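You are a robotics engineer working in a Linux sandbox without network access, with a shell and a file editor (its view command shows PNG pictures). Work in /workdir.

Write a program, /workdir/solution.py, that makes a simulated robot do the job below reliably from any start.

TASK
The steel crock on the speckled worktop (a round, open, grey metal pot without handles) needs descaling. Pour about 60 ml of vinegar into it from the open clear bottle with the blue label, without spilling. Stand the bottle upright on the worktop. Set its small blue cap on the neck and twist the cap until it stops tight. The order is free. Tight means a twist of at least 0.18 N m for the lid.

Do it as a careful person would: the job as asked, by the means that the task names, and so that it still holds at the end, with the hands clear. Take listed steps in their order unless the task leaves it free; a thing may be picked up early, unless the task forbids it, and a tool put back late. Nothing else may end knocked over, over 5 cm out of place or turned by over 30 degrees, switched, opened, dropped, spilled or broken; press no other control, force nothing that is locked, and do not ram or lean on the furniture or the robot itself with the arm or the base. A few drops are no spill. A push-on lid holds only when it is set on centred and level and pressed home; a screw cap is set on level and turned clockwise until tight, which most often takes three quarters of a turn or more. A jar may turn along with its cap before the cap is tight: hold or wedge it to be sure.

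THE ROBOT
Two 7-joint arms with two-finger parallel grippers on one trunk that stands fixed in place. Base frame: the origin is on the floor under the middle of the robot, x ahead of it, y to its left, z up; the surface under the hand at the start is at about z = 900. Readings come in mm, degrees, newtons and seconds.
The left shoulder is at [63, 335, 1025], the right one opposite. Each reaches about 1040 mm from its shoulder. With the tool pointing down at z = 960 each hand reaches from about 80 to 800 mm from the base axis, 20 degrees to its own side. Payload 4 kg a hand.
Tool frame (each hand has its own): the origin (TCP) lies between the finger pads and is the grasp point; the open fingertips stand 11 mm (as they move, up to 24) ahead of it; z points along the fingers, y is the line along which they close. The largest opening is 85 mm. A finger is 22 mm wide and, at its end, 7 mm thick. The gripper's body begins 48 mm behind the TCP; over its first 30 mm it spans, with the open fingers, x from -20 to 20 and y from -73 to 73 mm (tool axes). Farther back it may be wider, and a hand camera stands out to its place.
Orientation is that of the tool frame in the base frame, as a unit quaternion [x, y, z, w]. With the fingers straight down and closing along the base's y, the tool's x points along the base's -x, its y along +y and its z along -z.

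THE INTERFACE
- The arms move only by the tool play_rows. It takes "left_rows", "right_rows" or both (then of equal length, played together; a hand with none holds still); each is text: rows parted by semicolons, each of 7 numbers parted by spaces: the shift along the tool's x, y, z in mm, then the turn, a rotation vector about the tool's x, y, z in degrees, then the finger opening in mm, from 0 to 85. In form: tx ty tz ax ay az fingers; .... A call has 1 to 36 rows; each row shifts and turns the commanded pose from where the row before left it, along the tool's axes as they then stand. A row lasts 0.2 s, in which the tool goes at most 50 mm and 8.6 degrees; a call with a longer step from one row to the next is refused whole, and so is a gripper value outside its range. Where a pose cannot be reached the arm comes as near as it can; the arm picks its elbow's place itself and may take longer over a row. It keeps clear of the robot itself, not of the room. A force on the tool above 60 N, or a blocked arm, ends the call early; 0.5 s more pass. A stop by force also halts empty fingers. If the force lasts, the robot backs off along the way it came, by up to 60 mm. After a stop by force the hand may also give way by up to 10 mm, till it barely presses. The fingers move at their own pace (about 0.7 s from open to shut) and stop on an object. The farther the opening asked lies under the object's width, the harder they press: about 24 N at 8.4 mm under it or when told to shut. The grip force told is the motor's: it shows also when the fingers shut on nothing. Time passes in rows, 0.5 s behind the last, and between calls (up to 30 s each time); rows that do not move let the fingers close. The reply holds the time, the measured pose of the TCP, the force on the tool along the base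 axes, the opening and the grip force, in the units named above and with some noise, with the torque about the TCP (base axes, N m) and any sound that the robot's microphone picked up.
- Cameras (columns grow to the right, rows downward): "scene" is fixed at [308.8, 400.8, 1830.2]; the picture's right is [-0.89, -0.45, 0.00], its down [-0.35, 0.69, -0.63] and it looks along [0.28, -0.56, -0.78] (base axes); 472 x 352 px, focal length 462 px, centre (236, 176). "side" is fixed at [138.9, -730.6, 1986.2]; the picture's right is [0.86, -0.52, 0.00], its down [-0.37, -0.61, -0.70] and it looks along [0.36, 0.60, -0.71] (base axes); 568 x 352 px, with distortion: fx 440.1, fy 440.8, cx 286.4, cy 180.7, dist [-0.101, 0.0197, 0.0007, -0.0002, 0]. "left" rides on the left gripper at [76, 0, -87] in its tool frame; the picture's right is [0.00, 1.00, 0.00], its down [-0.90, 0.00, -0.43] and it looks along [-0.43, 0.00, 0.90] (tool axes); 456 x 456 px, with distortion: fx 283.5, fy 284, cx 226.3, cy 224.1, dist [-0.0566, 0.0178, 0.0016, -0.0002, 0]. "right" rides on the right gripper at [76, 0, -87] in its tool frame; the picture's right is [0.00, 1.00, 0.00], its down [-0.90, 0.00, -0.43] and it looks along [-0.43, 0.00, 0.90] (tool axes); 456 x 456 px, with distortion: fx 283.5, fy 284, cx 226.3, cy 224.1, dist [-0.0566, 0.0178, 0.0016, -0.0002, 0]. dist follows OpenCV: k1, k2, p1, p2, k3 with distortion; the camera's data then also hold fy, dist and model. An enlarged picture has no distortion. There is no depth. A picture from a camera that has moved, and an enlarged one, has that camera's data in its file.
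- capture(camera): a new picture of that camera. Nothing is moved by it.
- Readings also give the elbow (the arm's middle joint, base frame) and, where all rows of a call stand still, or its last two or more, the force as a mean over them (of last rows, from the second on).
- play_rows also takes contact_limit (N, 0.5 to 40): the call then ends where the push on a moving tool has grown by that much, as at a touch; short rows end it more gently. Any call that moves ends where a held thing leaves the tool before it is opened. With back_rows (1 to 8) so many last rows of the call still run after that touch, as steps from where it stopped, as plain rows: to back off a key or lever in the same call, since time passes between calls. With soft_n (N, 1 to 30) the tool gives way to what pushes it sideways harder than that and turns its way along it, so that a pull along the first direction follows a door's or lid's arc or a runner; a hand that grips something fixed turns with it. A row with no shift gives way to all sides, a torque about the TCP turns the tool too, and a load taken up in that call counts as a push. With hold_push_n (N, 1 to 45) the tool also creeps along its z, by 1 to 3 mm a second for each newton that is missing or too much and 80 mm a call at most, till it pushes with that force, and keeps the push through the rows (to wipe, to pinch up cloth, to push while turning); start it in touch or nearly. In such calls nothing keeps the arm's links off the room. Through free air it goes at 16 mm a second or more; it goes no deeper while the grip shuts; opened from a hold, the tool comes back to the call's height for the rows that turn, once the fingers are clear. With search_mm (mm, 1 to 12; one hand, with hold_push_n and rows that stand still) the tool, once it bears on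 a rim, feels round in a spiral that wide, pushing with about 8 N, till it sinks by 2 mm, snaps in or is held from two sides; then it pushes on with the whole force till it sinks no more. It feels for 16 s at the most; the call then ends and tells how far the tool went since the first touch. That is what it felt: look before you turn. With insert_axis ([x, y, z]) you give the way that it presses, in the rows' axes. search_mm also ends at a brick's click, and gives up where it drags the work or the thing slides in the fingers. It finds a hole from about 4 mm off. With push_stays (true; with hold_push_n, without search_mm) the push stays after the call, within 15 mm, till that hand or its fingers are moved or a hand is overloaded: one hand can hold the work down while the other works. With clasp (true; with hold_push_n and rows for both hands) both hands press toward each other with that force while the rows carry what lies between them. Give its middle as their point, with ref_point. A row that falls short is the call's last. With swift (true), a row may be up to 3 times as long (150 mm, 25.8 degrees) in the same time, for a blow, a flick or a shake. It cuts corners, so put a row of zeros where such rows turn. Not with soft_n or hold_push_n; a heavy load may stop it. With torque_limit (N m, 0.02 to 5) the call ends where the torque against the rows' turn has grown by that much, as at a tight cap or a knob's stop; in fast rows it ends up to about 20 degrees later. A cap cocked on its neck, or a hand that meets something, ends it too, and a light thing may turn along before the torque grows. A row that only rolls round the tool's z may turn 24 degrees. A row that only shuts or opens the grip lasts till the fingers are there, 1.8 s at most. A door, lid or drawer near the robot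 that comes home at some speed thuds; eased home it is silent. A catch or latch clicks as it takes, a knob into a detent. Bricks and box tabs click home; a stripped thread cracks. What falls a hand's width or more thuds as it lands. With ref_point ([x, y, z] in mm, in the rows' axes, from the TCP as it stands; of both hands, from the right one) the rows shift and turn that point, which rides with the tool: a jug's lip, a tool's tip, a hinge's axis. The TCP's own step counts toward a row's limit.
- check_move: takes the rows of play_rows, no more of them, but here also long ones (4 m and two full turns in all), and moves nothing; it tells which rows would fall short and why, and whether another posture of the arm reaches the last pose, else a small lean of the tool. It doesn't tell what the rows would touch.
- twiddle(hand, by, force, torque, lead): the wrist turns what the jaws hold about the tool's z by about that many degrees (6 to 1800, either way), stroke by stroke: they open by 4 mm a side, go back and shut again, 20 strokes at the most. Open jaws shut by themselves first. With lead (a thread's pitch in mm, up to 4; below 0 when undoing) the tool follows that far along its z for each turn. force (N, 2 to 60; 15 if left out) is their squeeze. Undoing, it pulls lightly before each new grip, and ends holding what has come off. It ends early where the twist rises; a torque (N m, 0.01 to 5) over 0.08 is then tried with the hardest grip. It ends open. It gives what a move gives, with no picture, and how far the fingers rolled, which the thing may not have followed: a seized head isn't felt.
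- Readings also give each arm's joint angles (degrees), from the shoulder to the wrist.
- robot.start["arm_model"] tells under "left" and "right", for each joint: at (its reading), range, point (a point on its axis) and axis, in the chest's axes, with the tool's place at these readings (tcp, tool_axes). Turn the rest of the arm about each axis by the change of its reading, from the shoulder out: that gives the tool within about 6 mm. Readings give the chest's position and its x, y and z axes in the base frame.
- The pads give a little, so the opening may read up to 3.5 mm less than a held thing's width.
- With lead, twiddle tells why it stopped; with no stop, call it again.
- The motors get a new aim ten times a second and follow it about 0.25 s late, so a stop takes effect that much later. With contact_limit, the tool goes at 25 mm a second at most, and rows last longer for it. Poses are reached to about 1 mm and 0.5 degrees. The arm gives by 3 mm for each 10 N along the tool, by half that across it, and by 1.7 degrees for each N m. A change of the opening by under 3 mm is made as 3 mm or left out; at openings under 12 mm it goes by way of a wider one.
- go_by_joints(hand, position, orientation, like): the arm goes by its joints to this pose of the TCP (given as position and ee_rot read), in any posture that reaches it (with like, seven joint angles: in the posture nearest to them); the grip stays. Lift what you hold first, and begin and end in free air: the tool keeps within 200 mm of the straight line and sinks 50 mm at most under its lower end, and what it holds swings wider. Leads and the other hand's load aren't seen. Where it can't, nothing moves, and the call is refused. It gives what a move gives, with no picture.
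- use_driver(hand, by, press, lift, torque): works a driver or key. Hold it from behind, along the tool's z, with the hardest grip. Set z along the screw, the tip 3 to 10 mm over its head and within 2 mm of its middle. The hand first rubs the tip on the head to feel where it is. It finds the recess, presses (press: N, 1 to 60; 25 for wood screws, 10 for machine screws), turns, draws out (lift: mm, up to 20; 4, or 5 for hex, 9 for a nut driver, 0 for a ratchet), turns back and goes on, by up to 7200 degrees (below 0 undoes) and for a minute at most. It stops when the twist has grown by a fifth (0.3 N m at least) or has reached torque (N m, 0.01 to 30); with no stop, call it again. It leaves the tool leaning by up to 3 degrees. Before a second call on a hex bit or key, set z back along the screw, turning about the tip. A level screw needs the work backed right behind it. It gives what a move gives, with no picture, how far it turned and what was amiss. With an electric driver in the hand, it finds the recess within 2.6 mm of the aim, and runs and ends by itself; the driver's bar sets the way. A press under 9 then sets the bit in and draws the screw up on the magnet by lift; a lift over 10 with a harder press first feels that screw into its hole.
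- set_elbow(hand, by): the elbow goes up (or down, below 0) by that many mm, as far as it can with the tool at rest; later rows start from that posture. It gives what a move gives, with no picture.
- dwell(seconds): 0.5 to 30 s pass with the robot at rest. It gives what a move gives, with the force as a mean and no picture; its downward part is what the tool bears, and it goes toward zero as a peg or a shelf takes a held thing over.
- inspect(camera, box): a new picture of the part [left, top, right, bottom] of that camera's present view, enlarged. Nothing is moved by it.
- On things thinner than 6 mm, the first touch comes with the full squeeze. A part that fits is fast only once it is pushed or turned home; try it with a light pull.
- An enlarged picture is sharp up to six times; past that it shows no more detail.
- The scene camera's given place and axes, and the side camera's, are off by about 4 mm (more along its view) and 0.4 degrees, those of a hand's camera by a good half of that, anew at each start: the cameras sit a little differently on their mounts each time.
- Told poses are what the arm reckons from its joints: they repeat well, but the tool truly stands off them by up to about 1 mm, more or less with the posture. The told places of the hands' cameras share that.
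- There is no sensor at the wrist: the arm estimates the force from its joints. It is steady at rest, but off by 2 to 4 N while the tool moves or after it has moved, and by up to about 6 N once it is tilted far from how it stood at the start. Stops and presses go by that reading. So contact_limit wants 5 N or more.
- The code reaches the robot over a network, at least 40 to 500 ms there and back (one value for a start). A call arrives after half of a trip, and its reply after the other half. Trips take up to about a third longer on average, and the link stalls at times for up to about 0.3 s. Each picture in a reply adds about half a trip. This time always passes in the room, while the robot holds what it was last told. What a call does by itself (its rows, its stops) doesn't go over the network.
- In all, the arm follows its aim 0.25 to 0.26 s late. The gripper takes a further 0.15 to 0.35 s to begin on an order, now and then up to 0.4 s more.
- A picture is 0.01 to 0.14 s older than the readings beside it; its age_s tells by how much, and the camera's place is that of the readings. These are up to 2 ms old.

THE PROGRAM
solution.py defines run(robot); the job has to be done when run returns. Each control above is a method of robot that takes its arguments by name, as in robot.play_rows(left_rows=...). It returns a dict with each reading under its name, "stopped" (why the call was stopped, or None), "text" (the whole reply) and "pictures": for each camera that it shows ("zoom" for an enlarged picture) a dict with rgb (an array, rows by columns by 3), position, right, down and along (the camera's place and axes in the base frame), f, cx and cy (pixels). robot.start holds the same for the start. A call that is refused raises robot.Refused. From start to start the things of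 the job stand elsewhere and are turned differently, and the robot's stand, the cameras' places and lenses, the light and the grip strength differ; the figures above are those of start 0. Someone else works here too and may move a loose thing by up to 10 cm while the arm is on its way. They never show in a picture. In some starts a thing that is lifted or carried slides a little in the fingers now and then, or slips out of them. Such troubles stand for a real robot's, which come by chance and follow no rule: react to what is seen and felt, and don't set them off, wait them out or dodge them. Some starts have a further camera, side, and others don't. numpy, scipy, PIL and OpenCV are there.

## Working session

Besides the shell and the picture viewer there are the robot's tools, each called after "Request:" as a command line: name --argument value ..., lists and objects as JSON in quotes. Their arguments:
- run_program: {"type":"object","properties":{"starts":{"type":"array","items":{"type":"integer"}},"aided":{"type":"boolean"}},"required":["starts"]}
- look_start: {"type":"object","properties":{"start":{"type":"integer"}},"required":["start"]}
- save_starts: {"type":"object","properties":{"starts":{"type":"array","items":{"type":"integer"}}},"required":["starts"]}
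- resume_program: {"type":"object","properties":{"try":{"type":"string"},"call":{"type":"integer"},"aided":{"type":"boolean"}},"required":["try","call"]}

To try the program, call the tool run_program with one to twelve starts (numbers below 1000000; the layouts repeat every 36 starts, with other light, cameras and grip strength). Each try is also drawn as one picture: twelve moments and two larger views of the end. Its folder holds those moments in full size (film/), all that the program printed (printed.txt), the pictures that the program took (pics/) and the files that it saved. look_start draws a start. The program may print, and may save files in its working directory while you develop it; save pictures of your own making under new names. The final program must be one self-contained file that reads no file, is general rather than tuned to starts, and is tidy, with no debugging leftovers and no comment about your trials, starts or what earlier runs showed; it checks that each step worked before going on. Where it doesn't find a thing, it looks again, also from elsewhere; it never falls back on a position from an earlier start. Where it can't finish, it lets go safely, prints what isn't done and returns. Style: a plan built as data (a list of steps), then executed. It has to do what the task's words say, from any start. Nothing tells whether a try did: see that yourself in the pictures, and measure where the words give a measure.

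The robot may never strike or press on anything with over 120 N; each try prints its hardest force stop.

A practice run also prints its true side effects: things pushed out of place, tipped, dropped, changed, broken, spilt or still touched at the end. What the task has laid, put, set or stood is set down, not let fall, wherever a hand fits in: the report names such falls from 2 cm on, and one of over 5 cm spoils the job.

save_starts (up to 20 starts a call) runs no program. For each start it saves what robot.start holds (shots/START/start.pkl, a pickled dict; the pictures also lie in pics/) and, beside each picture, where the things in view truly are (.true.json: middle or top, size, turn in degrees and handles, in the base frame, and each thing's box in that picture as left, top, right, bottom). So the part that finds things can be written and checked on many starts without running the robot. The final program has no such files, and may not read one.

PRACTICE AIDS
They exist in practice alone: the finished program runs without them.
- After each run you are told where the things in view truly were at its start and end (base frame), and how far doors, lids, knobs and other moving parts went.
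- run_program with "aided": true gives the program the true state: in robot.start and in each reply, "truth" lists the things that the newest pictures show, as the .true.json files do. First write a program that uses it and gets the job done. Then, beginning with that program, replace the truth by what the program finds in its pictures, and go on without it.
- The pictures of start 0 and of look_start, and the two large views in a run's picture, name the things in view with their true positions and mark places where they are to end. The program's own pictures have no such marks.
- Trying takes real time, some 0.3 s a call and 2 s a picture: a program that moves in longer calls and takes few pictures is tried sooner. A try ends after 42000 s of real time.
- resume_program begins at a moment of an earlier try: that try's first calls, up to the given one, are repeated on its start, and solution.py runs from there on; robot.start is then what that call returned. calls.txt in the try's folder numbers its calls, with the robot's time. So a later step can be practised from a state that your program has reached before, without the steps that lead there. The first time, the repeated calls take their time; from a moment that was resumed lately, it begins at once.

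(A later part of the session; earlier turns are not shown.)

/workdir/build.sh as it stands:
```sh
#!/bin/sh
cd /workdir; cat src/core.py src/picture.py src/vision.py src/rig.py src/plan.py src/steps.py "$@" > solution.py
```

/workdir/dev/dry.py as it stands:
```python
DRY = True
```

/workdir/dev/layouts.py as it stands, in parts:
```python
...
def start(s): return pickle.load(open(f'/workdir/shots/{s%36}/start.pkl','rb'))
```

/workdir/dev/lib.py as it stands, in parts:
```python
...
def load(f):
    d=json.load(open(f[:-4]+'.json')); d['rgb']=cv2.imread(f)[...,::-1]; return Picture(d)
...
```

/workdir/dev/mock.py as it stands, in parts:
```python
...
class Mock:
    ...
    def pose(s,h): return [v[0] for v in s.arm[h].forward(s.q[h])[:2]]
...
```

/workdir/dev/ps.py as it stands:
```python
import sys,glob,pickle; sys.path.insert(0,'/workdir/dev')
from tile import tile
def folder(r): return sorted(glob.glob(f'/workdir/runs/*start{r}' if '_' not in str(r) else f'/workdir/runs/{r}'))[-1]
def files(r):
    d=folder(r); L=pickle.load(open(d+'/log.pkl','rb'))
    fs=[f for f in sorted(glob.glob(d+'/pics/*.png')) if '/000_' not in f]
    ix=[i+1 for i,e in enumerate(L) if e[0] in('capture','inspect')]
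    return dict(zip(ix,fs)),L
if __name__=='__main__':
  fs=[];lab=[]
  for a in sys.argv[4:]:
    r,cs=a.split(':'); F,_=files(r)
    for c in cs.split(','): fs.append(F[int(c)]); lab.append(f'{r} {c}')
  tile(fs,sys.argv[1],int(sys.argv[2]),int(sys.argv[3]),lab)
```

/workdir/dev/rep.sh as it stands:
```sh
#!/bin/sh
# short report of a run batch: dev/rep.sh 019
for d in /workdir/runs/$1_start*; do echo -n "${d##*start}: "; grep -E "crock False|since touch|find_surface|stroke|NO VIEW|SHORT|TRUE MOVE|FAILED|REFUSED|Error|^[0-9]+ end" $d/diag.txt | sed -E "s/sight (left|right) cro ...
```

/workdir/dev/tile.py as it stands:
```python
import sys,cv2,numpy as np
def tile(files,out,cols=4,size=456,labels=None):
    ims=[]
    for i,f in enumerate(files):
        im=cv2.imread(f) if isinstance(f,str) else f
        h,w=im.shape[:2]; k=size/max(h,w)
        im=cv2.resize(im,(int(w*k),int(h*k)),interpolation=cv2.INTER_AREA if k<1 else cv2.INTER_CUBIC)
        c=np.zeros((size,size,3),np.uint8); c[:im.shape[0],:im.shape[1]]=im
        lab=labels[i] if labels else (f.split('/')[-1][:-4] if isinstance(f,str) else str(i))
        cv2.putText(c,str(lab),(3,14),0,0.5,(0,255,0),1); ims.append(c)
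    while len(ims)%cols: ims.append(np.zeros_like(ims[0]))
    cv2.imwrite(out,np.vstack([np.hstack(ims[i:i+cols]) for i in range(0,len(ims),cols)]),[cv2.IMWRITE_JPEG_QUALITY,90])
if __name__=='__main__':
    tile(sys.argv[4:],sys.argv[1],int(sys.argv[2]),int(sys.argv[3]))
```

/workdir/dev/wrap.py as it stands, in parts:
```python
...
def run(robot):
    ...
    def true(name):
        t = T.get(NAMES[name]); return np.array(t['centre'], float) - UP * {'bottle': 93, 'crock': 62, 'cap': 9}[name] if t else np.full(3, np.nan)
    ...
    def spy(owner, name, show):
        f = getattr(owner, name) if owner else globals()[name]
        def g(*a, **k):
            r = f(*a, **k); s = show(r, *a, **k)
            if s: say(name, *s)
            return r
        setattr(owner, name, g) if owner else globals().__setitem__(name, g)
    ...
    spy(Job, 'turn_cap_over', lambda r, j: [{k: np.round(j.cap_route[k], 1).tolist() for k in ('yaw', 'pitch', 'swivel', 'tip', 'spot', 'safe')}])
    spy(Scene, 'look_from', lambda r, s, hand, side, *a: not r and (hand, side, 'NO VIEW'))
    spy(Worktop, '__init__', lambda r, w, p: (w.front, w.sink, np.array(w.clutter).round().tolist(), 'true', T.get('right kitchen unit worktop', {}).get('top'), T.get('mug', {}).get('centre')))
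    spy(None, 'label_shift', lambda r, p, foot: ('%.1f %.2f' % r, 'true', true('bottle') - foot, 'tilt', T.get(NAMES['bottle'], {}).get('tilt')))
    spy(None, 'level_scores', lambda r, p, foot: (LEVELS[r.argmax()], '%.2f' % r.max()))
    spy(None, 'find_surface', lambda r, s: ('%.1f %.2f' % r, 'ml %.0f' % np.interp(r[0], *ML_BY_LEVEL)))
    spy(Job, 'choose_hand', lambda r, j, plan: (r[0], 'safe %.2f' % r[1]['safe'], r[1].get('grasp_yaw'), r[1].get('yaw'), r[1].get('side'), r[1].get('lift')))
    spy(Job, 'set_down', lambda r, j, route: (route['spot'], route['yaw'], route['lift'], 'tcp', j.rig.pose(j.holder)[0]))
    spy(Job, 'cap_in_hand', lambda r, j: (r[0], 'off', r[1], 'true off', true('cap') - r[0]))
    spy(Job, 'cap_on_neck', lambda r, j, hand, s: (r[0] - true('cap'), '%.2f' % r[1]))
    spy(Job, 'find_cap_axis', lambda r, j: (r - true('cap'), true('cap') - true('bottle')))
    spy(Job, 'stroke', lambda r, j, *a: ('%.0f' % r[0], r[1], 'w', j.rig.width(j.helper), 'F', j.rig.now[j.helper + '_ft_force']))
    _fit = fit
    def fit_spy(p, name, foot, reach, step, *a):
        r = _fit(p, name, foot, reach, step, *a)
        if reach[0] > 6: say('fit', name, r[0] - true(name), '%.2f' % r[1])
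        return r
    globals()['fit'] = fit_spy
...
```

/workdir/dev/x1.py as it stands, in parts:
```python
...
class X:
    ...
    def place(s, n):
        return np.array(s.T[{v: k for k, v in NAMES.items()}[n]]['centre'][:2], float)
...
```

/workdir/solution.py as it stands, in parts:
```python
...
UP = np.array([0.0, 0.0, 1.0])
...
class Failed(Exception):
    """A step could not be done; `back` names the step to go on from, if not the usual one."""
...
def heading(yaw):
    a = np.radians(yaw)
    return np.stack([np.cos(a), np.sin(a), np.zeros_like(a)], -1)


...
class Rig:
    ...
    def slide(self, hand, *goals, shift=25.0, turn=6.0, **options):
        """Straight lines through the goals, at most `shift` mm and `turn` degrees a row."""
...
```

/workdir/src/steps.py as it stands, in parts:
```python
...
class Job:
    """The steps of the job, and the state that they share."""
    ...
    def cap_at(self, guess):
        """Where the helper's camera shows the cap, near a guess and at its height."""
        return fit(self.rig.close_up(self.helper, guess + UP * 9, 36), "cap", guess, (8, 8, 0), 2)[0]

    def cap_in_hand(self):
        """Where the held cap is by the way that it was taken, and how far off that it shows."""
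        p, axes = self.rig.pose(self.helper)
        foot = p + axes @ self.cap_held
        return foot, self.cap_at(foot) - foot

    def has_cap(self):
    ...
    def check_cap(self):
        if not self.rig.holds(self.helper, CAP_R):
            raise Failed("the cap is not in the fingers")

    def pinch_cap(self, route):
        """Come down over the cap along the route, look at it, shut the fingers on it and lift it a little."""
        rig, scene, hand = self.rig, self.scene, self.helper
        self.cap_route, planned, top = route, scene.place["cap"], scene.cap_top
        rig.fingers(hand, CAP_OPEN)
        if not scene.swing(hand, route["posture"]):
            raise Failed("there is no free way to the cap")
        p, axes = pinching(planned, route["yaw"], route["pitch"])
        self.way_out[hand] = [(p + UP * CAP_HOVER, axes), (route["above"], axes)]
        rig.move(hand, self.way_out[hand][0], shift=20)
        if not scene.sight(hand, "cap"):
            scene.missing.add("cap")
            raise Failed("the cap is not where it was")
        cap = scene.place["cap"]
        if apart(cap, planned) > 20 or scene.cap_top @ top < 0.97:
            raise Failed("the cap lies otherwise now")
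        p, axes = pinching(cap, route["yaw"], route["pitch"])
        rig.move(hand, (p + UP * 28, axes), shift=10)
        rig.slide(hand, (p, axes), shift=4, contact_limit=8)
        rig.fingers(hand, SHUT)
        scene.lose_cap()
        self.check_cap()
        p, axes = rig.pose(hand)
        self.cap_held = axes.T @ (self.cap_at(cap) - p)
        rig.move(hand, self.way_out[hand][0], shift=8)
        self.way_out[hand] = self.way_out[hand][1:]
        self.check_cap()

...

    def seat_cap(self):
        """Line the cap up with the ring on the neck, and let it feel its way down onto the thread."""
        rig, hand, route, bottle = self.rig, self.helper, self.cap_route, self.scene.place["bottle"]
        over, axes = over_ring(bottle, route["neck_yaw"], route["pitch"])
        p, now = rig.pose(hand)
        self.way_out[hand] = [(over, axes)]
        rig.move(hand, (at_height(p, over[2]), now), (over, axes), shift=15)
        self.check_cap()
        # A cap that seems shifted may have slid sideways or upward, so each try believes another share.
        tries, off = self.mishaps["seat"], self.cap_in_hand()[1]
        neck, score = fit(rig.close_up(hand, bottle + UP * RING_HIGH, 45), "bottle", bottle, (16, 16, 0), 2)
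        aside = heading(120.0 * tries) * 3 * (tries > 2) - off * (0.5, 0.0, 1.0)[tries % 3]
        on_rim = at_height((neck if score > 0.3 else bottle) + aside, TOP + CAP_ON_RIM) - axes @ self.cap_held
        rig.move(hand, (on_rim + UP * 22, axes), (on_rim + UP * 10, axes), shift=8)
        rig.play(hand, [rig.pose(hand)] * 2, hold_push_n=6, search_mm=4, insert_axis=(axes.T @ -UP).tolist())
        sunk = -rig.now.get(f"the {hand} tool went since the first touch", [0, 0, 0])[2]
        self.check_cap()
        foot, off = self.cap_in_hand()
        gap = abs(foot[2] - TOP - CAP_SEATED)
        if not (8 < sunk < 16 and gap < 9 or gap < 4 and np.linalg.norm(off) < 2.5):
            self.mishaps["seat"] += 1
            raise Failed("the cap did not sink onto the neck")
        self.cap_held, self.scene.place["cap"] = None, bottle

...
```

View /workdir/runs/023_start4604/film.png

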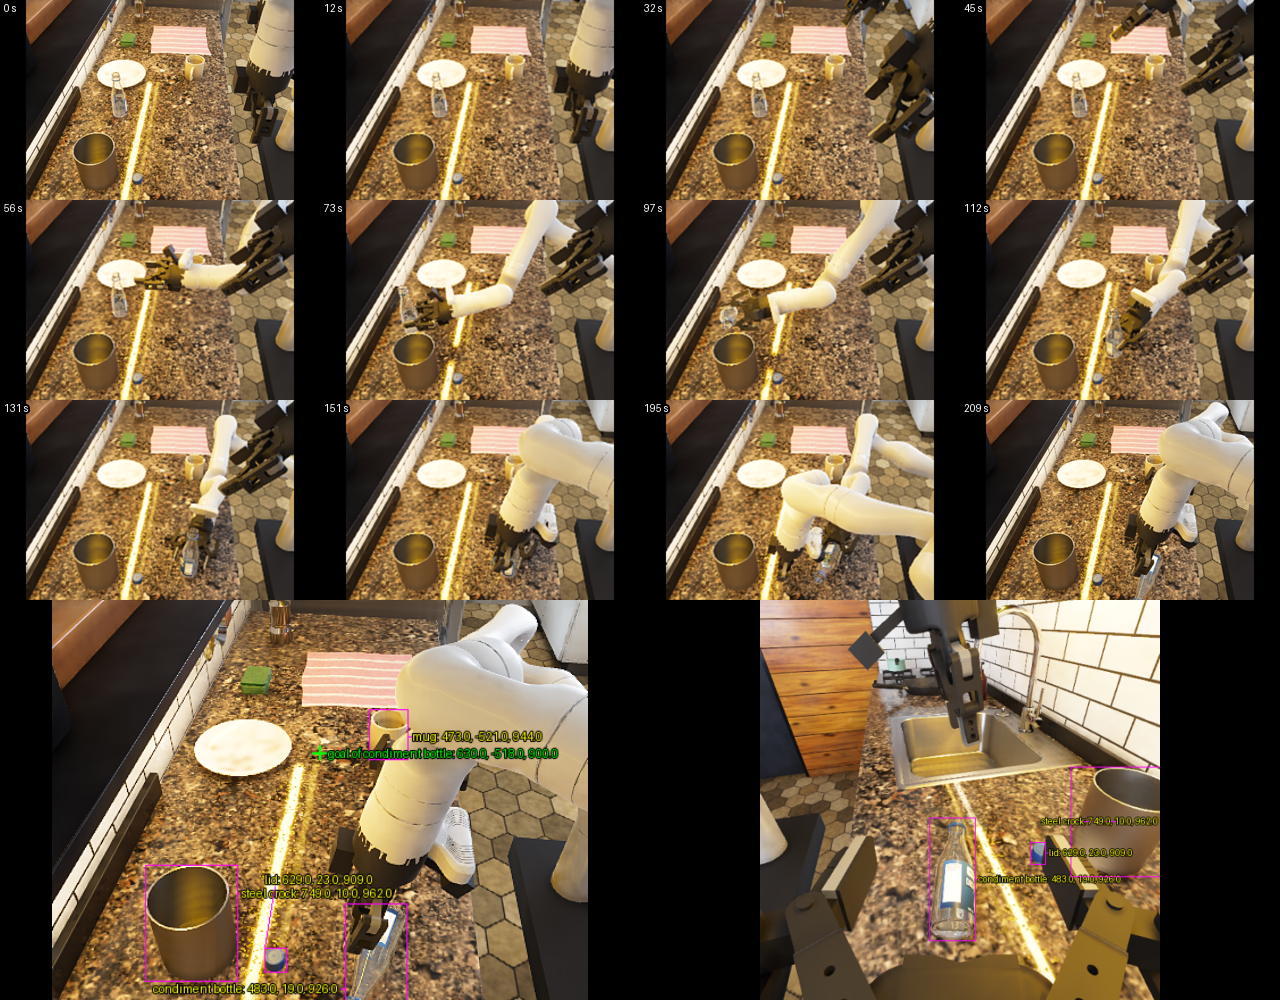

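```bash
cd /workdir && python3 - <<'EOF'
import pickle,numpy as np
np.set_printoptions(precision=1,suppress=True,linewidth=200)
L=pickle.load(open('runs/023_start4604/log.pkl','rb'))
for i in range(80,105):
    n,k,r,_=L[i]
    T={t['name']:t for t in r.get('truth') or []}
    print(i+1,n,{a:b for a,b in k.items() if 'rows' not in a and a!='insert_axis'},len(k.get('left_rows','').split(';')),r.get('left_position'),r.get('left_ft_force'),r.get('left_width'),'R',r.get('right_position'),r.get('right_ft_force'),T.get('lid',{}).get('centre'),T.get('condiment bottle',{}).get('centre'))
print(L[89][2]['text'][:900])
print(L[92][2]['text'][:600])
EOF
grep -l "did not sink" runs/*/diag.txt; python3 dev/ps.py v/x.png 5 330 023_start4604:79,83,87,88,91
```

```text
81 play_rows {'contact_limit': 8} 7 [629.6, 21.0, 926.7] [-0.5, -1.1, 0.3] 56.4 R [476.0, -29.1, 957.4] [2.9, 2.6, -0.6] [630.0, 20.0, 909.0] [476.0, -29.0, 993.0]
82 play_rows {} 1 [629.5, 21.0, 927.0] [-0.7, -0.9, 0.4] 31.6 R [476.0, -29.1, 957.4] [2.8, 2.2, -0.6] [630.0, 21.0, 909.0] [476.0, -29.0, 993.0]
83 inspect {'camera': 'left', 'box': [149, 196, 308, 355]} 1 None None None R None None [630.0, 21.0, 909.0] [476.0, -29.0, 993.0]
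84 play_rows {} 6 [631.6, 21.5, 971.6] [-0.2, 0.6, -0.6] 31.6 R [476.0, -29.1, 957.4] [2.8, 2.6, -0.5] [632.0, 21.0, 954.0] [476.0, -29.0, 993.0]
85 play_rows {} 14 [510.4, 87.4, 1114.9] [0.7, -1.0, -1.2] 31.6 R [476.0, -29.2, 957.4] [2.7, 3.3, -0.7] [511.0, 87.0, 1097.0] [476.0, -29.0, 993.0]
86 play_rows {} 12 [474.9, -28.6, 1146.7] [-0.4, 1.1, -0.5] 31.6 R [476.0, -29.1, 957.4] [3.5, 4.3, -0.6] [475.0, -29.0, 1129.0] [476.0, -29.0, 993.0]
87 inspect {'camera': 'left', 'box': [151, 199, 309, 357]} 1 None None None R None None [475.0, -29.0, 1129.0] [476.0, -29.0, 993.0]
88 inspect {'camera': 'left', 'box': [154, 124, 301, 271]} 1 None None None R None None [475.0, -29.0, 1129.0] [476.0, -29.0, 993.0]
89 play_rows {} 4 [475.2, -29.5, 1122.9] [0.0, -0.6, 2.1] 31.6 R [476.0, -29.1, 957.4] [3.1, 3.7, -0.6] [475.0, -30.0, 1105.0] [476.0, -29.0, 993.0]
90 play_rows {'hold_push_n': 6, 'search_mm': 4} 2 [474.5, -29.6, 1101.1] [1.8, 3.7, 5.5] 31.6 R [475.0, -29.6, 957.3] [3.6, 0.7, -0.1] [475.0, -30.0, 1084.0] [475.0, -30.0, 993.0]
91 inspect {'camera': 'left', 'box': [152, 199, 309, 357]} 1 None None None R None None [475.0, -30.0, 1084.0] [475.0, -30.0, 993.0]
92 play_rows {} 5 [476.5, -30.4, 1115.6] [-0.8, 2.3, -31.9] 31.6 R [476.8, -28.9, 971.5] [3.2, 0.9, 27.7] [476.0, -30.0, 1098.0] [477.0, -30.0, 1007.0]
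93 play_rows {} 3 [479.9, -32.5, 1115.4] [-1.1, 1.8, -2.7] 31.6 R [478.3, -29.5, 971.0] [5.2, 0.8, -1.8] [479.0, -32.0, 1098.0] [479.0, -31.0, 1007.0]
94 play_rows {} 4 [476.2, -28.3, 1131.4] [1.3, -0.5, -32.0] 31.6 R [478.5, -28.3, 985.2] [2.9, 3.0, 26.5] [476.0, -28.0, 1113.0] [478.0, -29.0, 1023.0]
95 play_rows {} 2 [477.2, -29.9, 1131.4] [1.8, 2.4, -31.4] 31.6 R [478.8, -28.8, 985.5] [2.1, 1.9, 27.4] [477.0, -30.0, 1114.0] [478.0, -29.0, 1023.0]
96 play_rows {} 3 [476.9, -31.3, 1130.9] [-1.4, 0.6, -4.9] 31.6 R [478.6, -29.1, 984.5] [4.3, 3.3, 0.0] [477.0, -31.0, 1113.0] [478.0, -30.0, 1023.0]
97 play_rows {} 3 [475.3, -27.7, 1139.2] [1.4, -0.2, -21.4] 31.6 R [478.6, -27.7, 992.7] [3.5, 4.6, 15.1] [476.0, -28.0, 1121.0] [478.0, -28.0, 1031.0]
98 play_rows {} 1 [474.9, -28.6, 1142.7] [0.1, 1.3, -27.5] 31.6 R [479.0, -27.7, 996.2] [3.1, 4.0, 21.2] [475.0, -29.0, 1125.0] [478.0, -28.0, 1034.0]
99 play_rows {} 2 [474.5, -28.9, 1145.1] [0.9, 1.1, -30.7] 31.6 R [479.2, -28.2, 998.5] [2.5, 2.3, 25.9] [475.0, -29.0, 1127.0] [478.0, -29.0, 1037.0]
100 play_rows {} 1 [474.3, -29.1, 1145.6] [1.6, 1.0, -31.7] 31.6 R [479.1, -28.3, 998.9] [2.4, 2.2, 26.8] [475.0, -29.0, 1127.0] [478.0, -29.0, 1037.0]
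101 inspect {'camera': 'left', 'box': [151, 199, 309, 357]} 1 None None None R None None [475.0, -29.0, 1127.0] [478.0, -29.0, 1037.0]
102 inspect {'camera': 'left', 'box': [155, 127, 301, 274]} 1 None None None R None None [475.0, -29.0, 1127.0] [478.0, -29.0, 1037.0]
103 play_rows {} 4 [471.9, -28.5, 1136.7] [3.2, 1.3, -13.0] 31.6 R [477.2, -28.8, 990.1] [0.2, 1.8, 10.8] [473.0, -29.0, 1119.0] [476.0, -29.0, 1028.0]
104 play_rows {} 2 [471.0, -29.0, 1131.2] [5.0, 1.8, -3.2] 31.6 R [475.8, -29.3, 984.7] [0.0, 0.5, -1.8] [472.0, -29.0, 1113.0] [475.0, -29.0, 1023.0]
105 play_rows {} 24 [610.0, 27.2, 966.7] [-0.2, 0.3, 1.7] 33.6 R [478.2, -29.2, 984.7] [2.3, 2.5, -4.3] [610.0, 26.0, 943.0] [487.0, 2.0, 985.0]
t: 174.7
left_position: [474.5, -29.6, 1101.1]
left_ee_rot: [0.0, 0.994, 0.006, 0.107]
left_ft_force: [1.8, 3.7, 5.5]
left_mean force: [0.21, 1.19, 5.71]
left_moment: [0.49, -0.09, -0.03]
left_width: 31.6
left_grasp_force: 32.4
left_joint angles: [28.7, 30.2, -33.3, 61.8, 26.9, 86.2, 122.1]
left_elbow: [246.0, 235.2, 1389.9]
right_position: [475.0, -29.6, 957.3]
right_ee_rot: [0.604, 0.467, 0.51, -0.395]
right_ft_force: [3.6, 0.7, -0.1]
right_mean force: [3.01, 2.31, -0.18]
right_moment: [0.34, 0.27, 0.18]
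right_width: 50.4
right_grasp_force: 31.9
right_joint angles: [-44.0, 82.6, -76.5, 125.9, 46.6, -7.9, 44.0]
right_elbow: [352.8, -627.1, 1084.9]
left joints allow a turn about the tool's z of: [60.0, -320.0]
the left tool went since the first touch: [-0.8, -0.4, -0.2]
chest position: [-0.0, -0.1, 1024.9]
chest axes: [[1.0, 0.0, 0.0], [0.0, 1.0, 0.0], [0.0, 0.0, 1.0]]
t: 178.3
left_position: [479.9, -32.5, 1115.4]
left_ee_rot: [0.003, 0.997, 0.014, 0.078]
left_ft_force: [-1.1, 1.8, -2.7]
left_moment: [-0.07, -0.1, 0.04]
left_width: 31.6
left_grasp_force: 32.2
left_joint angles: [29.8, 33.6, -33.2, 52.9, 26.1, 93.8, 125.2]
left_elbow: [262.1, 221.0, 1377.0]
right_position: [478.3, -29.5, 971.0]
right_ee_rot: [0.602, 0.459, 0.516, -0.402]
right_ft_force: [5.2, 0.8, -1.8]
right_moment: [0.55, 0.45, 0.19]
right_width: 50.4
right_grasp_force: 31.9
right_joint angles: [-44.3, 82.5, -78.1, 125.7, 46.0, -7.9, 43.1]
right_elbow: [351.0, -628.0, 1085.9]
left joints a
runs/017_start2275/diag.txt
runs/019_start3105/diag.txt
runs/022_start4044/diag.txt
runs/023_start4604/diag.txt
```

View /workdir/v/x.png

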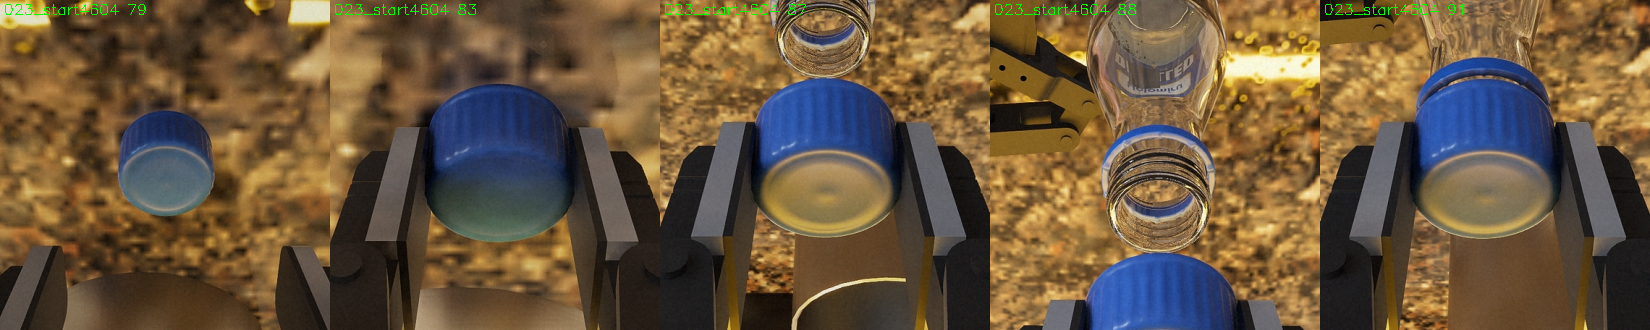

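```bash
cd /workdir && for r in 017_start2275 022_start4044; do echo == $r; grep -B4 -A6 "did not sink" runs/$r/diag.txt | cut -c1-170; done; cat dev/trouble.py
```

```text
== 017_start2275
88 fit bottle [ 0.6 -0.4  0. ] 0.83
90 stop: stopped in row 2 (right hand): it sank and bears again, or is held from two sides; the com
91 fit cap [ 2.3 -8.6  7.8] 0.86
91 cap_in_hand [ 7.7 -1.7 17. ] held [-0.3 -0.8 25.8] bias [ 0.9 -0.1 -1.2] true [-0.9  0.5 24.8]
91 FAILED the cap did not sink onto the neck
91 == take the cap t 160.9 real 538
91 {'yaw': np.float64(-60.0), 'pitch': np.float64(90.0), 'neck_yaw': np.float64(-90.0), 'safe': np.float64(1.5)}
91 == set the cap on the neck t 160.9 real 538
93 fit cap [ 0.4 -1.7  0.6] 0.96
93 cap_in_hand [ 0.8 -0.4 25. ] held [ 6.8 -1.7 18.3] bias [ 0.9 -0.1 -1.2] true [-1.   0.  25.6]
94 fit bottle [ 0.6 -0.4  0. ] 0.83
== 022_start4044
202 fit bottle [ 0.2 -1.8  0. ] 0.75
204 since touch [0.0, 0.0, 0.0]
205 fit cap [ 0.5  0.5 -0.4] 0.85
205 cap_in_hand [ 383.5  262.7 1085.6] off [-2.  -2.2  0. ] true off [-2.5 -2.7  0.4]
205 FAILED the cap did not sink onto the neck
205 == take the cap t 400.1 real 1881
205 {'yaw': np.float64(-150.0), 'pitch': np.float64(90.0), 'neck_yaw': np.float64(-120.0), 'safe': np.float64(1.5)}
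205 == set the cap on the neck t 400.1 real 1881
208 fit cap [ 0.7 -0.4 -0.7] 0.87
208 cap_in_hand [ 393.7  285.1 1121.3] off [-2.  -2.5  0. ] true off [-2.7 -2.1  0.7]
209 fit bottle [ 0.  -2.1  0. ] 0.75
211 since touch [0.6, 0.4, 0.0]
212 fit cap [ 1.6 -0.  -0.4] 0.85
212 cap_in_hand [ 383.3  263.2 1085.6] off [-1.8 -2.2  0. ] true off [-3.3 -2.2  0.4]
212 FAILED the cap did not sink onto the neck
212 == take the cap t 423.4 real 2024
212 {'yaw': np.float64(-150.0), 'pitch': np.float64(90.0), 'neck_yaw': np.float64(-120.0), 'safe': np.float64(1.5)}
212 == set the cap on the neck t 423.4 real 2024
215 fit cap [ 1.3 -0.7 -0.7] 0.87
215 cap_in_hand [ 394.5  284.8 1121.3] off [-2.2 -2.5  0. ] true off [-3.5 -1.8  0.7]
216 fit bottle [ 0.2 -1.8  0. ] 0.77


# ======== dev: emulate slips to exercise the recovery ========
_take_cap, _carry = Job.take_cap, Job.carry
_state = Counter()
def _seed(job): return int(abs(job.rig.robot.start['left_joint angles'][0]) * 10 + job.rig.robot.start['pictures']['left']['rgb'].sum())
def take_cap(job):
    _take_cap(job)
    _state['cap'] += 1
    if _state['cap'] == 1:
        p, axes = job.rig.pose(job.helper)
        job.rig.slide(job.helper, (p - UP * 40, axes @ Rotation.from_rotvec([0, [-20, 20][_seed(job) % 2], 0], degrees=True).as_matrix()))
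        job.rig.fingers(job.helper, 45); job.rig.fingers(job.helper, SHUT)
        job.check_cap()
def carry(job, *goals, **k):
    if 'contact_limit' in k and job.rig.pose(job.holder)[0][2] < 1000:
        _state['leg'] += 1
        if _state['leg'] == 1 + _seed(job) // 2 % 2:
            print('EMULATED SLIDE'); job.rig.fingers(job.holder, 56); job.rig.fingers(job.holder, SHUT)
    return _carry(job, *goals, **k)
_init = Job.__init__
def init(job, robot): _init(job, robot); job.poured = True
Job.__init__ = init
Job.carry = carry
PLAN[:] = [s._replace(do=take_cap) if s.name == 'take the cap' else s._replace(tries=2) if 'right way' in s.name else s._replace(tries=1) if 'find' in s.name else s for s in PLAN]
```

```bash
cd /workdir && python3 - <<'EOF'
import pickle,glob,numpy as np
for d in sorted(glob.glob('runs/023_start*')):
    L=pickle.load(open(d+'/log.pkl','rb'))
    for i,(n,k,r,_) in enumerate(L):
        if 'search_mm' in k:
            h='left' if 'left_rows' in k else 'right'
            out=[]
            for n2,k2,r2,_ in L[i:i+5]:
                if n2!='play_rows': continue
                rows=np.array([[float(v) for v in x.split()] for x in k2[h+'_rows'].split(';')])
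                out.append((round(rows[:,2].sum(),1),r2[h+'_position'][2],r2[h+'_ft_force'][2],(r2['stopped'] or '')[-60:]))
            print(d[-4:],out)
EOF
```

```text
4238 [(np.float64(0.0), 1102.5, 5.6, ''), (np.float64(0.0), 1102.5, -0.2, ''), (np.float64(-11.4), 1111.5, -1.7, ''), (np.float64(-2.5), 1114.6, 0.4, '')]
4248 [(np.float64(0.0), 1098.3, 6.3, ''), (np.float64(0.0), 1098.4, -0.1, ''), (np.float64(-16.6), 1111.3, -0.2, ''), (np.float64(-3.7), 1114.7, -0.4, '')]
4287 [(np.float64(0.0), 1101.6, -1.6, 'd from two sides; the commanded pose is now the measured one'), (np.float64(0.0), 1101.6, -1.8, ''), (np.float64(-13.1), 1115.1, -0.1, ''), (np.float64(1.2), 1114.3, -0.4, '')]
4325 [(np.float64(0.0), 1103.4, -2.5, 'd from two sides; the commanded pose is now the measured one'), (np.float64(0.0), 1103.4, -2.7, ''), (np.float64(-10.6), 1114.7, -2.3, ''), (np.float64(1.4), 1114.8, -0.8, '')]
4366 [(np.float64(0.0), 1100.1, 1.2, 'd from two sides; the commanded pose is now the measured one'), (np.float64(0.0), 1100.1, 0.8, ''), (np.float64(-14.6), 1114.6, -1.0, ''), (np.float64(1.1), 1114.4, -0.4, '')]
4407 [(np.float64(0.0), 1101.7, 1.8, 'd from two sides; the commanded pose is now the measured one'), (np.float64(0.0), 1101.7, 1.3, ''), (np.float64(-13.0), 1115.2, 1.2, ''), (np.float64(0.9), 1114.8, 2.2, '')]
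4451 [(np.float64(0.0), 1101.3, 1.1, 'd from two sides; the commanded pose is now the measured one'), (np.float64(0.0), 1101.3, 0.6, ''), (np.float64(-13.4), 1115.6, -1.0, ''), (np.float64(1.5), 1114.4, -0.8, '')]
4477 [(np.float64(0.0), 1098.4, -0.2, 'd from two sides; the commanded pose is now the measured one'), (np.float64(0.0), 1098.4, -0.4, ''), (np.float64(-16.6), 1115.5, 0.6, ''), (np.float64(1.0), 1114.1, 1.0, '')]
4520 [(np.float64(0.0), 1101.9, 0.8, 'd from two sides; the commanded pose is now the measured one'), (np.float64(0.0), 1101.9, 0.8, ''), (np.float64(-12.8), 1115.0, -0.6, ''), (np.float64(0.0), 1114.3, 0.9, '')]
4564 [(np.float64(0.0), 1101.5, -0.5, 'd from two sides; the commanded pose is now the measured one'), (np.float64(0.0), 1101.5, -0.8, ''), (np.float64(-13.2), 1114.9, -2.7, ''), (np.float64(0.8), 1114.9, -1.7, '')]
4604 [(np.float64(0.0), 1101.1, 5.5, ''), (np.float64(-45.8), 1115.6, -31.9, ''), (np.float64(-32.1), 1115.4, -2.7, ' arm was blocked; the commanded pose is now the measured one'), (np.float64(-32.9), 1131.4, -32.0, '')]
4643 [(np.float64(0.0), 1099.6, 7.1, ''), (np.float64(0.0), 1099.5, 1.9, ''), (np.float64(-15.2), 1111.5, -0.6, ''), (np.float64(-3.5), 1115.0, -0.7, '')]
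```

```bash
cd /workdir && python3 - <<'EOF'
def sub(p,a,b):
    s=open(p).read(); assert s.count(a)==1,(p,a,s.count(a)); open(p,'w').write(s.replace(a,b))
S='src/steps.py'
s=open(S).read()
a=s.index("        sunk = -rig.now.get("); b=s.index("        self.cap_held, self.scene.place[\"cap\"] = None, bottle")
s=s[:a]+'''        self.check_cap()
        if self.pull_cap(12) < 1:
            self.mishaps["seat"] += 1
            raise Failed("the cap did not take on the thread")
        self.pull_cap(-12)
'''+s[b:]
open(S,'w').write(s)
sub(S,'''    def seat_cap(self):
        """Line the cap up with the ring on the neck, and let it feel its way down onto the thread."""
''','''    def pull_cap(self, by):
        """Raise the helper; gives how far the holder goes along, as it does if the cap is on the thread."""
        (p, axes), before = self.rig.pose(self.helper), self.rig.pose(self.holder)[0]
        self.rig.slide(self.helper, (p + UP * by, axes), shift=3)
        return self.rig.pose(self.holder)[0][2] - before[2]

    def seat_cap(self):
        """Line the cap up with the ring on the neck, let it feel its way onto the thread, and try it by a pull."""
''')
sub(S,'''    def cap_in_hand(self):
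        """Where the held cap is by the way that it was taken, and how far off that it shows."""
        p, axes = self.rig.pose(self.helper)
        foot = p + axes @ self.cap_held
        return foot, self.cap_at(foot) - foot
''','''    def cap_shift(self):
        """How far the held cap shows off the place where it was taken."""
        p, axes = self.rig.pose(self.helper)
        foot = p + axes @ self.cap_held
        return self.cap_at(foot) - foot
''')
sub(S,'self.cap_in_hand()[1]','self.cap_shift()')
sub('dev/wrap.py',"""    spy(Job, 'cap_in_hand', lambda r, j: (r[0], 'off', r[1], 'true off', true('cap') - r[0]))
""","""    spy(Job, 'cap_shift', lambda r, j: ('off', r, 'true off', true('cap') - j.rig.pose(j.helper)[0] - j.rig.pose(j.helper)[1] @ j.cap_held))
    spy(Job, 'pull_cap', lambda r, j, by: (by, '%.1f' % r, 'F', j.rig.now[j.helper + '_ft_force'][2], j.rig.now[j.holder + '_ft_force'][2], 'cap-bottle', true('cap') - true('bottle')))
""")
EOF
sed -i 's/since touch|/since touch|pull_cap 12|/' dev/rep.sh
cat > dev/trouble2.py <<'EOF'


# ======== dev: skip the pour, and aim the first seating wrongly ========
_init = Job.__init__
def init(job, robot): _init(job, robot); job.poured = True
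Job.__init__ = init
_shift = Job.cap_shift
def cap_shift(job):
    seed = int(job.rig.robot.start['pictures']['left']['rgb'].sum())
    off = _shift(job)
    if not job.mishaps['seat'] and seed % 3: 
        print('AIM OFF', (0, 6, 9)[seed % 3]); off = off + 2 * heading(float(seed % 360)) * (0, 6, 9)[seed % 3]
    return off
Job.cap_shift = cap_shift
EOF
sed -n '/def pull_cap/,/def cap_on_neck/p' src/steps.py; grep -n "first touch\|sat\b\|search_mm" dev/mock.py; ./build.sh dev/dry.py dev/trouble2.py dev/wrap.py; python3 -c "import ast;ast.parse(open('solution.py').read())"
```

```text
    def pull_cap(self, by):
        """Raise the helper; gives how far the holder goes along, as it does if the cap is on the thread."""
        (p, axes), before = self.rig.pose(self.helper), self.rig.pose(self.holder)[0]
        self.rig.slide(self.helper, (p + UP * by, axes), shift=3)
        return self.rig.pose(self.holder)[0][2] - before[2]

    def seat_cap(self):
        """Line the cap up with the ring on the neck, let it feel its way onto the thread, and try it by a pull."""
        rig, hand, route, bottle = self.rig, self.helper, self.cap_route, self.scene.place["bottle"]
        over, axes = over_ring(bottle, route["neck_yaw"], route["pitch"])
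        p, now = rig.pose(hand)
        self.way_out[hand] = [(over, axes)]
        rig.move(hand, (at_height(p, over[2]), now), (over, axes), shift=15)
        self.check_cap()
        # A cap that seems shifted may have slid sideways or upward, so each try believes another share.
        tries, off = self.mishaps["seat"], self.cap_shift()
        neck, score = fit(rig.close_up(hand, bottle + UP * RING_HIGH, 45), "bottle", bottle, (16, 16, 0), 2)
        aside = heading(120.0 * tries) * 3 * (tries > 2) - off * (0.5, 0.0, 1.0)[tries % 3]
        on_rim = at_height((neck if score > 0.3 else bottle) + aside, TOP + CAP_ON_RIM) - axes @ self.cap_held
        rig.move(hand, (on_rim + UP * 22, axes), (on_rim + UP * 10, axes), shift=8)
        rig.play(hand, [rig.pose(hand)] * 2, hold_push_n=6, search_mm=4, insert_axis=(axes.T @ -UP).tolist())
        self.check_cap()
        if self.pull_cap(12) < 1:
            self.mishaps["seat"] += 1
            raise Failed("the cap did not take on the thread")
        self.pull_cap(-12)
        self.cap_held, self.scene.place["cap"] = None, bottle

    def cap_on_neck(self, hand, score):
9:        s.T={k:at_height(L[k],TOP) for k in SIZE}; s.held={}; s.turned=0; s.calls=0; s.slack=99; s.hops=0; s.short=0; s.sat=False
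27:    def play_rows(s,contact_limit=None,search_mm=None,torque_limit=None,hold_push_n=None,insert_axis=None,**k):
29:        if search_mm: rows=[np.r_[np.array(insert_axis)*21,0,0,0,0]]; s.sat=True
```

Request:
run_program --starts '[4604,4681,4718,4756,4795,4833,4871,4910,4949,4987,5026,5065]' --aided true

```text
start 4604: the program ran to its end; ended at 245 s after 116 calls; force stops 0; side effects: none; picture: runs/024_start4604/film.png
truly, at the start (base frame, mm): condiment bottle middle [744.0, -260.0, 993.0], turned -3.0 degrees; steel crock middle [749.0, 10.0, 962.0], turned 105.0 degrees; right kitchen unit worktop top [630.0, -518.0, 900.0], turned -90.0 degrees; lid middle [630.0, 20.0, 909.0], turned -90.0 degrees
truly, at the end (base frame, mm): condiment bottle middle [517.0, 170.0, 993.0], turned 60.0 degrees; steel crock middle [749.0, 10.0, 962.0], turned 105.0 degrees; right kitchen unit worktop top [630.0, -518.0, 900.0], turned -90.0 degrees; lid middle [630.0, 22.0, 909.0], turned -91.0 degrees; dishwasher program dial middle [333.0, -105.0, 777.0], turned to 0.0 degrees (shut 0.0, open 240.0)
truly, parts that move: dishwasher program dial turns from 0 (shut) to 240 (open) degrees: 0 at the start, 0 to 0 on the way, 0 at the end
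AIM OFF 9
set the cap on the neck: the cap did not take on the thread
set the cap on the neck: the cap did not take on the thread
set the cap on the neck: the cap did not take on the thread
set the cap on the neck: the cap did not take on the thread
set the cap on the neck: the cap did not take on the thread
set the cap on the neck: the cap did not take on the thread
Not done: set the cap on the neck; twist the cap tight; let go

start 4681: the program ran to its end; ended at 327 s after 137 calls; force stops 0; side effects: none; picture: runs/024_start4681/film.png
truly, at the start (base frame, mm): condiment bottle middle [318.0, -163.0, 993.0], turned 171.0 degrees; steel crock middle [744.0, -206.0, 962.0], turned 109.0 degrees; right kitchen unit worktop top [580.0, -518.0, 900.0], turned -90.0 degrees; lid middle [580.0, 20.0, 909.0], turned -90.0 degrees; tumbler middle [680.0, -15.0, 1558.0], turned 112.0 degrees; tumbler middle [680.0, -103.0, 1558.0], turned 172.0 degrees
truly, at the end (base frame, mm): condiment bottle middle [343.0, -71.0, 993.0], turned 180.0 degrees; steel crock middle [744.0, -206.0, 962.0], turned 109.0 degrees; right kitchen unit worktop top [580.0, -518.0, 900.0], turned -90.0 degrees; lid middle [577.0, 22.0, 909.0], turned -93.0 degrees; dishwasher program dial middle [283.0, -105.0, 777.0], turned to 0.0 degrees (shut 0.0, open 240.0)
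truly, parts that move: dishwasher program dial turns from 0 (shut) to 240 (open) degrees: 0 at the start, 0 to 0 on the way, 0 at the end
take the bottle: the bottle slid in the fingers
take the bottle: there is no free way to the bottle
AIM OFF 9
set the cap on the neck: the cap did not take on the thread
set the cap on the neck: the cap did not take on the thread
set the cap on the neck: the cap did not take on the thread
set the cap on the neck: the cap did not take on the thread
set the cap on the neck: the cap did not take on the thread
set the cap on the neck: the cap did not take on the thread
Not done: set the cap on the neck; twist the cap tight; let go

start 4718: the program ran to its end; ended at 293 s after 120 calls; force stops 0; side effects: none; picture: runs/024_start4718/film.png
truly, at the start (base frame, mm): condiment bottle middle [405.0, 34.0, 993.0], turned 174.0 degrees; steel crock middle [722.0, -141.0, 962.0], turned 163.0 degrees; right kitchen unit worktop top [580.0, -518.0, 900.0], turned -90.0 degrees; lid middle [580.0, 20.0, 909.0], turned -90.0 degrees
truly, at the end (base frame, mm): condiment bottle middle [408.0, 35.0, 993.0], turned 177.0 degrees; steel crock middle [722.0, -141.0, 962.0], turned 163.0 degrees; lid middle [408.0, 35.0, 1080.0], turned 1.0 degrees
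AIM OFF 9
set the cap on the neck: the cap did not take on the thread
set the cap on the neck: the cap did not take on the thread
Done.

start 4756: the program ran to its end; ended at 353 s after 158 calls; force stops 0; side effects: none; picture: runs/024_start4756/film.png
truly, at the start (base frame, mm): condiment bottle middle [501.0, -462.0, 993.0], turned 36.0 degrees; steel crock middle [730.0, -202.0, 962.0], turned -123.0 degrees; right kitchen unit worktop top [630.0, -518.0, 900.0], turned -90.0 degrees; mug middle [473.0, -603.0, 944.0], turned 79.0 degrees
truly, at the end (base frame, mm): condiment bottle middle [509.0, -275.0, 993.0], turned 72.0 degrees; steel crock middle [730.0, -202.0, 962.0], turned -123.0 degrees; right kitchen unit worktop top [630.0, -518.0, 900.0], turned -90.0 degrees; lid middle [509.0, -275.0, 1080.0], turned -31.0 degrees; dishwasher program dial middle [333.0, -105.0, 777.0], turned to 0.0 degrees (shut 0.0, open 240.0); mug middle [473.0, -603.0, 944.0], turned 79.0 degrees; plate middle [790.0, -500.0, 911.0], turned -90.0 degrees
truly, parts that move: dishwasher program dial turns from 0 (shut) to 240 (open) degrees: 0 at the start, 0 to 0 on the way, 0 at the end; tap spout turns from 0 (shut) to 60 (open) degrees: 0 at the start, 0 to 0 on the way, 0 at the end
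take the cap: there is no free way with the cap
AIM OFF 6
set the cap on the neck: the cap did not take on the thread
set the cap on the neck: the cap did not take on the thread
Done.

start 4795: the program ran to its end; ended at 229 s after 103 calls; force stops 0; side effects: none; picture: runs/024_start4795/film.png
truly, at the start (base frame, mm): condiment bottle middle [390.0, -116.0, 993.0], turned 139.0 degrees; steel crock middle [623.0, -227.0, 962.0], turned 98.0 degrees; right kitchen unit worktop top [580.0, -518.0, 900.0], turned -90.0 degrees; lid middle [580.0, 20.0, 909.0], turned -90.0 degrees
truly, at the end (base frame, mm): condiment bottle middle [426.0, -27.0, 993.0], turned 151.0 degrees; steel crock middle [623.0, -227.0, 962.0], turned 98.0 degrees; right kitchen unit worktop top [580.0, -518.0, 900.0], turned -90.0 degrees; lid middle [580.0, 20.0, 909.0], turned -89.0 degrees; dishwasher program dial middle [283.0, -105.0, 777.0], turned to 0.0 degrees (shut 0.0, open 240.0)
truly, parts that move: dishwasher program dial turns from 0 (shut) to 240 (open) degrees: 0 at the start, 0 to 0 on the way, 0 at the end
AIM OFF 9
set the cap on the neck: the cap did not take on the thread
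set the cap on the neck: the cap did not take on the thread
set the cap on the neck: the cap did not take on the thread
set the cap on the neck: the cap did not take on the thread
set the cap on the neck: the cap did not take on the thread
set the cap on the neck: the cap did not take on the thread
Not done: set the cap on the neck; twist the cap tight; let go

start 4833: the program ran to its end; ended at 216 s after 103 calls; force stops 0; side effects: none; picture: runs/024_start4833/film.png
truly, at the start (base frame, mm): condiment bottle middle [431.0, -86.0, 993.0], turned 96.0 degrees; steel crock middle [662.0, -149.0, 962.0], turned -5.0 degrees; right kitchen unit worktop top [630.0, -518.0, 900.0], turned -90.0 degrees; lid middle [630.0, 20.0, 909.0], turned -90.0 degrees
truly, at the end (base frame, mm): condiment bottle middle [431.0, -87.0, 993.0], turned 90.0 degrees; steel crock middle [662.0, -149.0, 962.0], turned -5.0 degrees; lid middle [630.0, 19.0, 909.0], turned -90.0 degrees
AIM OFF 9
set the cap on the neck: the cap did not take on the thread
set the cap on the neck: the cap did not take on the thread
set the cap on the neck: the cap did not take on the thread
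set the cap on the neck: the cap did not take on the thread
set the cap on the neck: the cap did not take on the thread
set the cap on the neck: the cap did not take on the thread
Not done: set the cap on the neck; twist the cap tight; let go

start 4871: the program ran to its end; ended at 207 s after 104 calls; force stops 0; side effects: none; picture: runs/024_start4871/film.png
truly, at the start (base frame, mm): condiment bottle middle [417.0, -100.0, 993.0], turned -178.0 degrees; steel crock middle [593.0, -112.0, 962.0], turned 71.0 degrees; right kitchen unit worktop top [630.0, -518.0, 900.0], turned -90.0 degrees; lid middle [630.0, 20.0, 909.0], turned -90.0 degrees
truly, at the end (base frame, mm): condiment bottle middle [422.0, -101.0, 993.0], turned -168.0 degrees; steel crock middle [593.0, -112.0, 962.0], turned 71.0 degrees; right kitchen unit worktop top [630.0, -518.0, 900.0], turned -90.0 degrees; lid middle [422.0, -101.0, 1081.0], turned -54.0 degrees
truly, parts that move: tap spout turns from 0 (shut) to 60 (open) degrees: 0 at the start, 0 to 0 on the way, 0 at the end; tap lever turns from 0 (shut) to 40 (open) degrees: 0 at the start, 0 to 0 on the way, 0 at the end
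set the cap on the neck: the cap did not take on the thread
Done.

start 4910: the program ran to its end; ended at 258 s after 120 calls; force stops 0; side effects: none; picture: runs/024_start4910/film.png
truly, at the start (base frame, mm): condiment bottle middle [520.0, -100.0, 993.0], turned 110.0 degrees; steel crock middle [798.0, -50.0, 962.0], turned 18.0 degrees; right kitchen unit worktop top [580.0, -518.0, 900.0], turned -90.0 degrees; mug middle [423.0, -384.0, 944.0], turned 79.0 degrees; lid middle [580.0, 20.0, 909.0], turned -90.0 degrees
truly, at the end (base frame, mm): condiment bottle middle [459.0, -178.0, 993.0], turned 71.0 degrees; steel crock middle [798.0, -50.0, 962.0], turned 18.0 degrees; right kitchen unit worktop top [580.0, -518.0, 900.0], turned -90.0 degrees; lid middle [459.0, -178.0, 1080.0], turned 6.0 degrees; mug middle [423.0, -384.0, 944.0], turned 79.0 degrees
AIM OFF 6
set the cap on the neck: the cap did not take on the thread
set the cap on the neck: the cap did not take on the thread
Done.

start 4949: the program ran to its end; ended at 264 s after 117 calls; force stops 0; side effects: none; picture: runs/024_start4949/film.png
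truly, at the start (base frame, mm): condiment bottle middle [456.0, -9.0, 993.0], turned 174.0 degrees; steel crock middle [731.0, 154.0, 962.0], turned 88.0 degrees; right kitchen unit worktop top [630.0, -468.0, 900.0], turned -90.0 degrees; mug middle [473.0, -323.0, 944.0], turned 79.0 degrees; lid middle [630.0, 70.0, 909.0], turned -90.0 degrees
truly, at the end (base frame, mm): condiment bottle middle [396.0, 72.0, 993.0], turned -168.0 degrees; steel crock middle [731.0, 154.0, 962.0], turned 88.0 degrees; right kitchen unit worktop top [630.0, -468.0, 900.0], turned -90.0 degrees; lid middle [396.0, 72.0, 1080.0], turned 29.0 degrees
set the cap on the neck: the cap did not take on the thread
set the cap on the neck: the cap did not take on the thread
Done.

start 4987: the program ran to its end; ended at 280 s after 117 calls; force stops 0; side effects: none; picture: runs/024_start4987/film.png
truly, at the start (base frame, mm): condiment bottle middle [652.0, 292.0, 993.0], turned -127.0 degrees; steel crock middle [740.0, 102.0, 962.0], turned -2.0 degrees; right kitchen unit worktop top [630.0, -468.0, 900.0], turned -90.0 degrees; mug middle [473.0, -226.0, 944.0], turned 80.0 degrees; lid middle [630.0, 70.0, 909.0], turned -90.0 degrees
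truly, at the end (base frame, mm): condiment bottle middle [519.0, -31.0, 993.0], turned -180.0 degrees; steel crock middle [740.0, 102.0, 962.0], turned -2.0 degrees; right kitchen unit worktop top [630.0, -468.0, 900.0], turned -90.0 degrees; lid middle [629.0, 72.0, 909.0], turned -90.0 degrees; mug middle [473.0, -226.0, 944.0], turned 80.0 degrees; dishwasher program dial middle [333.0, -55.0, 777.0], turned to 0.0 degrees (shut 0.0, open 240.0)
truly, parts that move: dishwasher program dial turns from 0 (shut) to 240 (open) degrees: 0 at the start, 0 to 0 on the way, 0 at the end; tap spout turns from 0 (shut) to 60 (open) degrees: 0 at the start, 0 to 0 on the way, 0 at the end; tap lever turns from 0 (shut) to 40 (open) degrees: 0 at the start, 0 to 0 on the way, 0 at the end
set the cap on the neck: the cap did not take on the thread
set the cap on the neck: the cap did not take on the thread
set the cap on the neck: the cap did not take on the thread
set the cap on the neck: the cap did not take on the thread
set the cap on the neck: the cap did not take on the thread
set the cap on the neck: the cap did not take on the thread
Not done: set the cap on the neck; twist the cap tight; let go

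start 5026: the program ran to its end; ended at 256 s after 109 calls; force stops 0; side effects: none; picture: runs/024_start5026/film.png
truly, at the start (base frame, mm): condiment bottle middle [569.0, 80.0, 993.0], turned 0.0 degrees; steel crock middle [806.0, 211.0, 962.0], turned 174.0 degrees; right kitchen unit worktop top [580.0, -518.0, 900.0], turned -90.0 degrees; lid middle [580.0, 20.0, 909.0], turned -90.0 degrees; tumbler middle [680.0, -103.0, 1558.0], turned 172.0 degrees; tumbler middle [680.0, -15.0, 1558.0], turned 112.0 degrees
truly, at the end (base frame, mm): condiment bottle middle [465.0, 170.0, 993.0], turned 15.0 degrees; steel crock middle [806.0, 211.0, 962.0], turned 174.0 degrees; lid middle [582.0, 21.0, 909.0], turned -86.0 degrees; dishwasher program dial middle [283.0, -105.0, 777.0], turned to 0.0 degrees (shut 0.0, open 240.0)
truly, parts that move: dishwasher program dial turns from 0 (shut) to 240 (open) degrees: 0 at the start, 0 to 0 on the way, 0 at the end
AIM OFF 9
set the cap on the neck: the cap did not take on the thread
set the cap on the neck: the cap did not take on the thread
set the cap on the neck: the cap did not take on the thread
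set the cap on the neck: the cap did not take on the thread
set the cap on the neck: the cap did not take on the thread
set the cap on the neck: the cap did not take on the thread
Not done: set the cap on the neck; twist the cap tight; let go

start 5065: the program ran to its end; ended at 237 s after 129 calls; force stops 0; side effects: none; picture: runs/024_start5065/film.png
truly, at the start (base frame, mm): condiment bottle middle [608.0, -126.0, 993.0], turned -87.0 degrees; steel crock middle [807.0, -13.0, 962.0], turned -152.0 degrees; right kitchen unit worktop top [630.0, -518.0, 900.0], turned -90.0 degrees; lid middle [630.0, 20.0, 909.0], turned -90.0 degrees
truly, at the end (base frame, mm): condiment bottle middle [514.0, -128.0, 993.0], turned -102.0 degrees; steel crock middle [807.0, -13.0, 962.0], turned -152.0 degrees; right kitchen unit worktop top [630.0, -518.0, 900.0], turned -90.0 degrees; lid middle [630.0, 20.0, 909.0], turned -84.0 degrees; dishwasher program dial middle [333.0, -105.0, 777.0], turned to 0.0 degrees (shut 0.0, open 240.0)
truly, parts that move: dishwasher program dial turns from 0 (shut) to 240 (open) degrees: 0 at the start, 0 to 0 on the way, 0 at the end
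take the bottle: the bottle slid in the fingers
set the cap on the neck: the cap did not take on the thread
set the cap on the neck: the cap did not take on the thread
set the cap on the neck: the cap did not take on the thread
set the cap on the neck: the cap did not take on the thread
set the cap on the neck: the cap did not take on the thread
set the cap on the neck: the cap did not take on the thread
Not done: set the cap on the neck; twist the cap tight; let go
```

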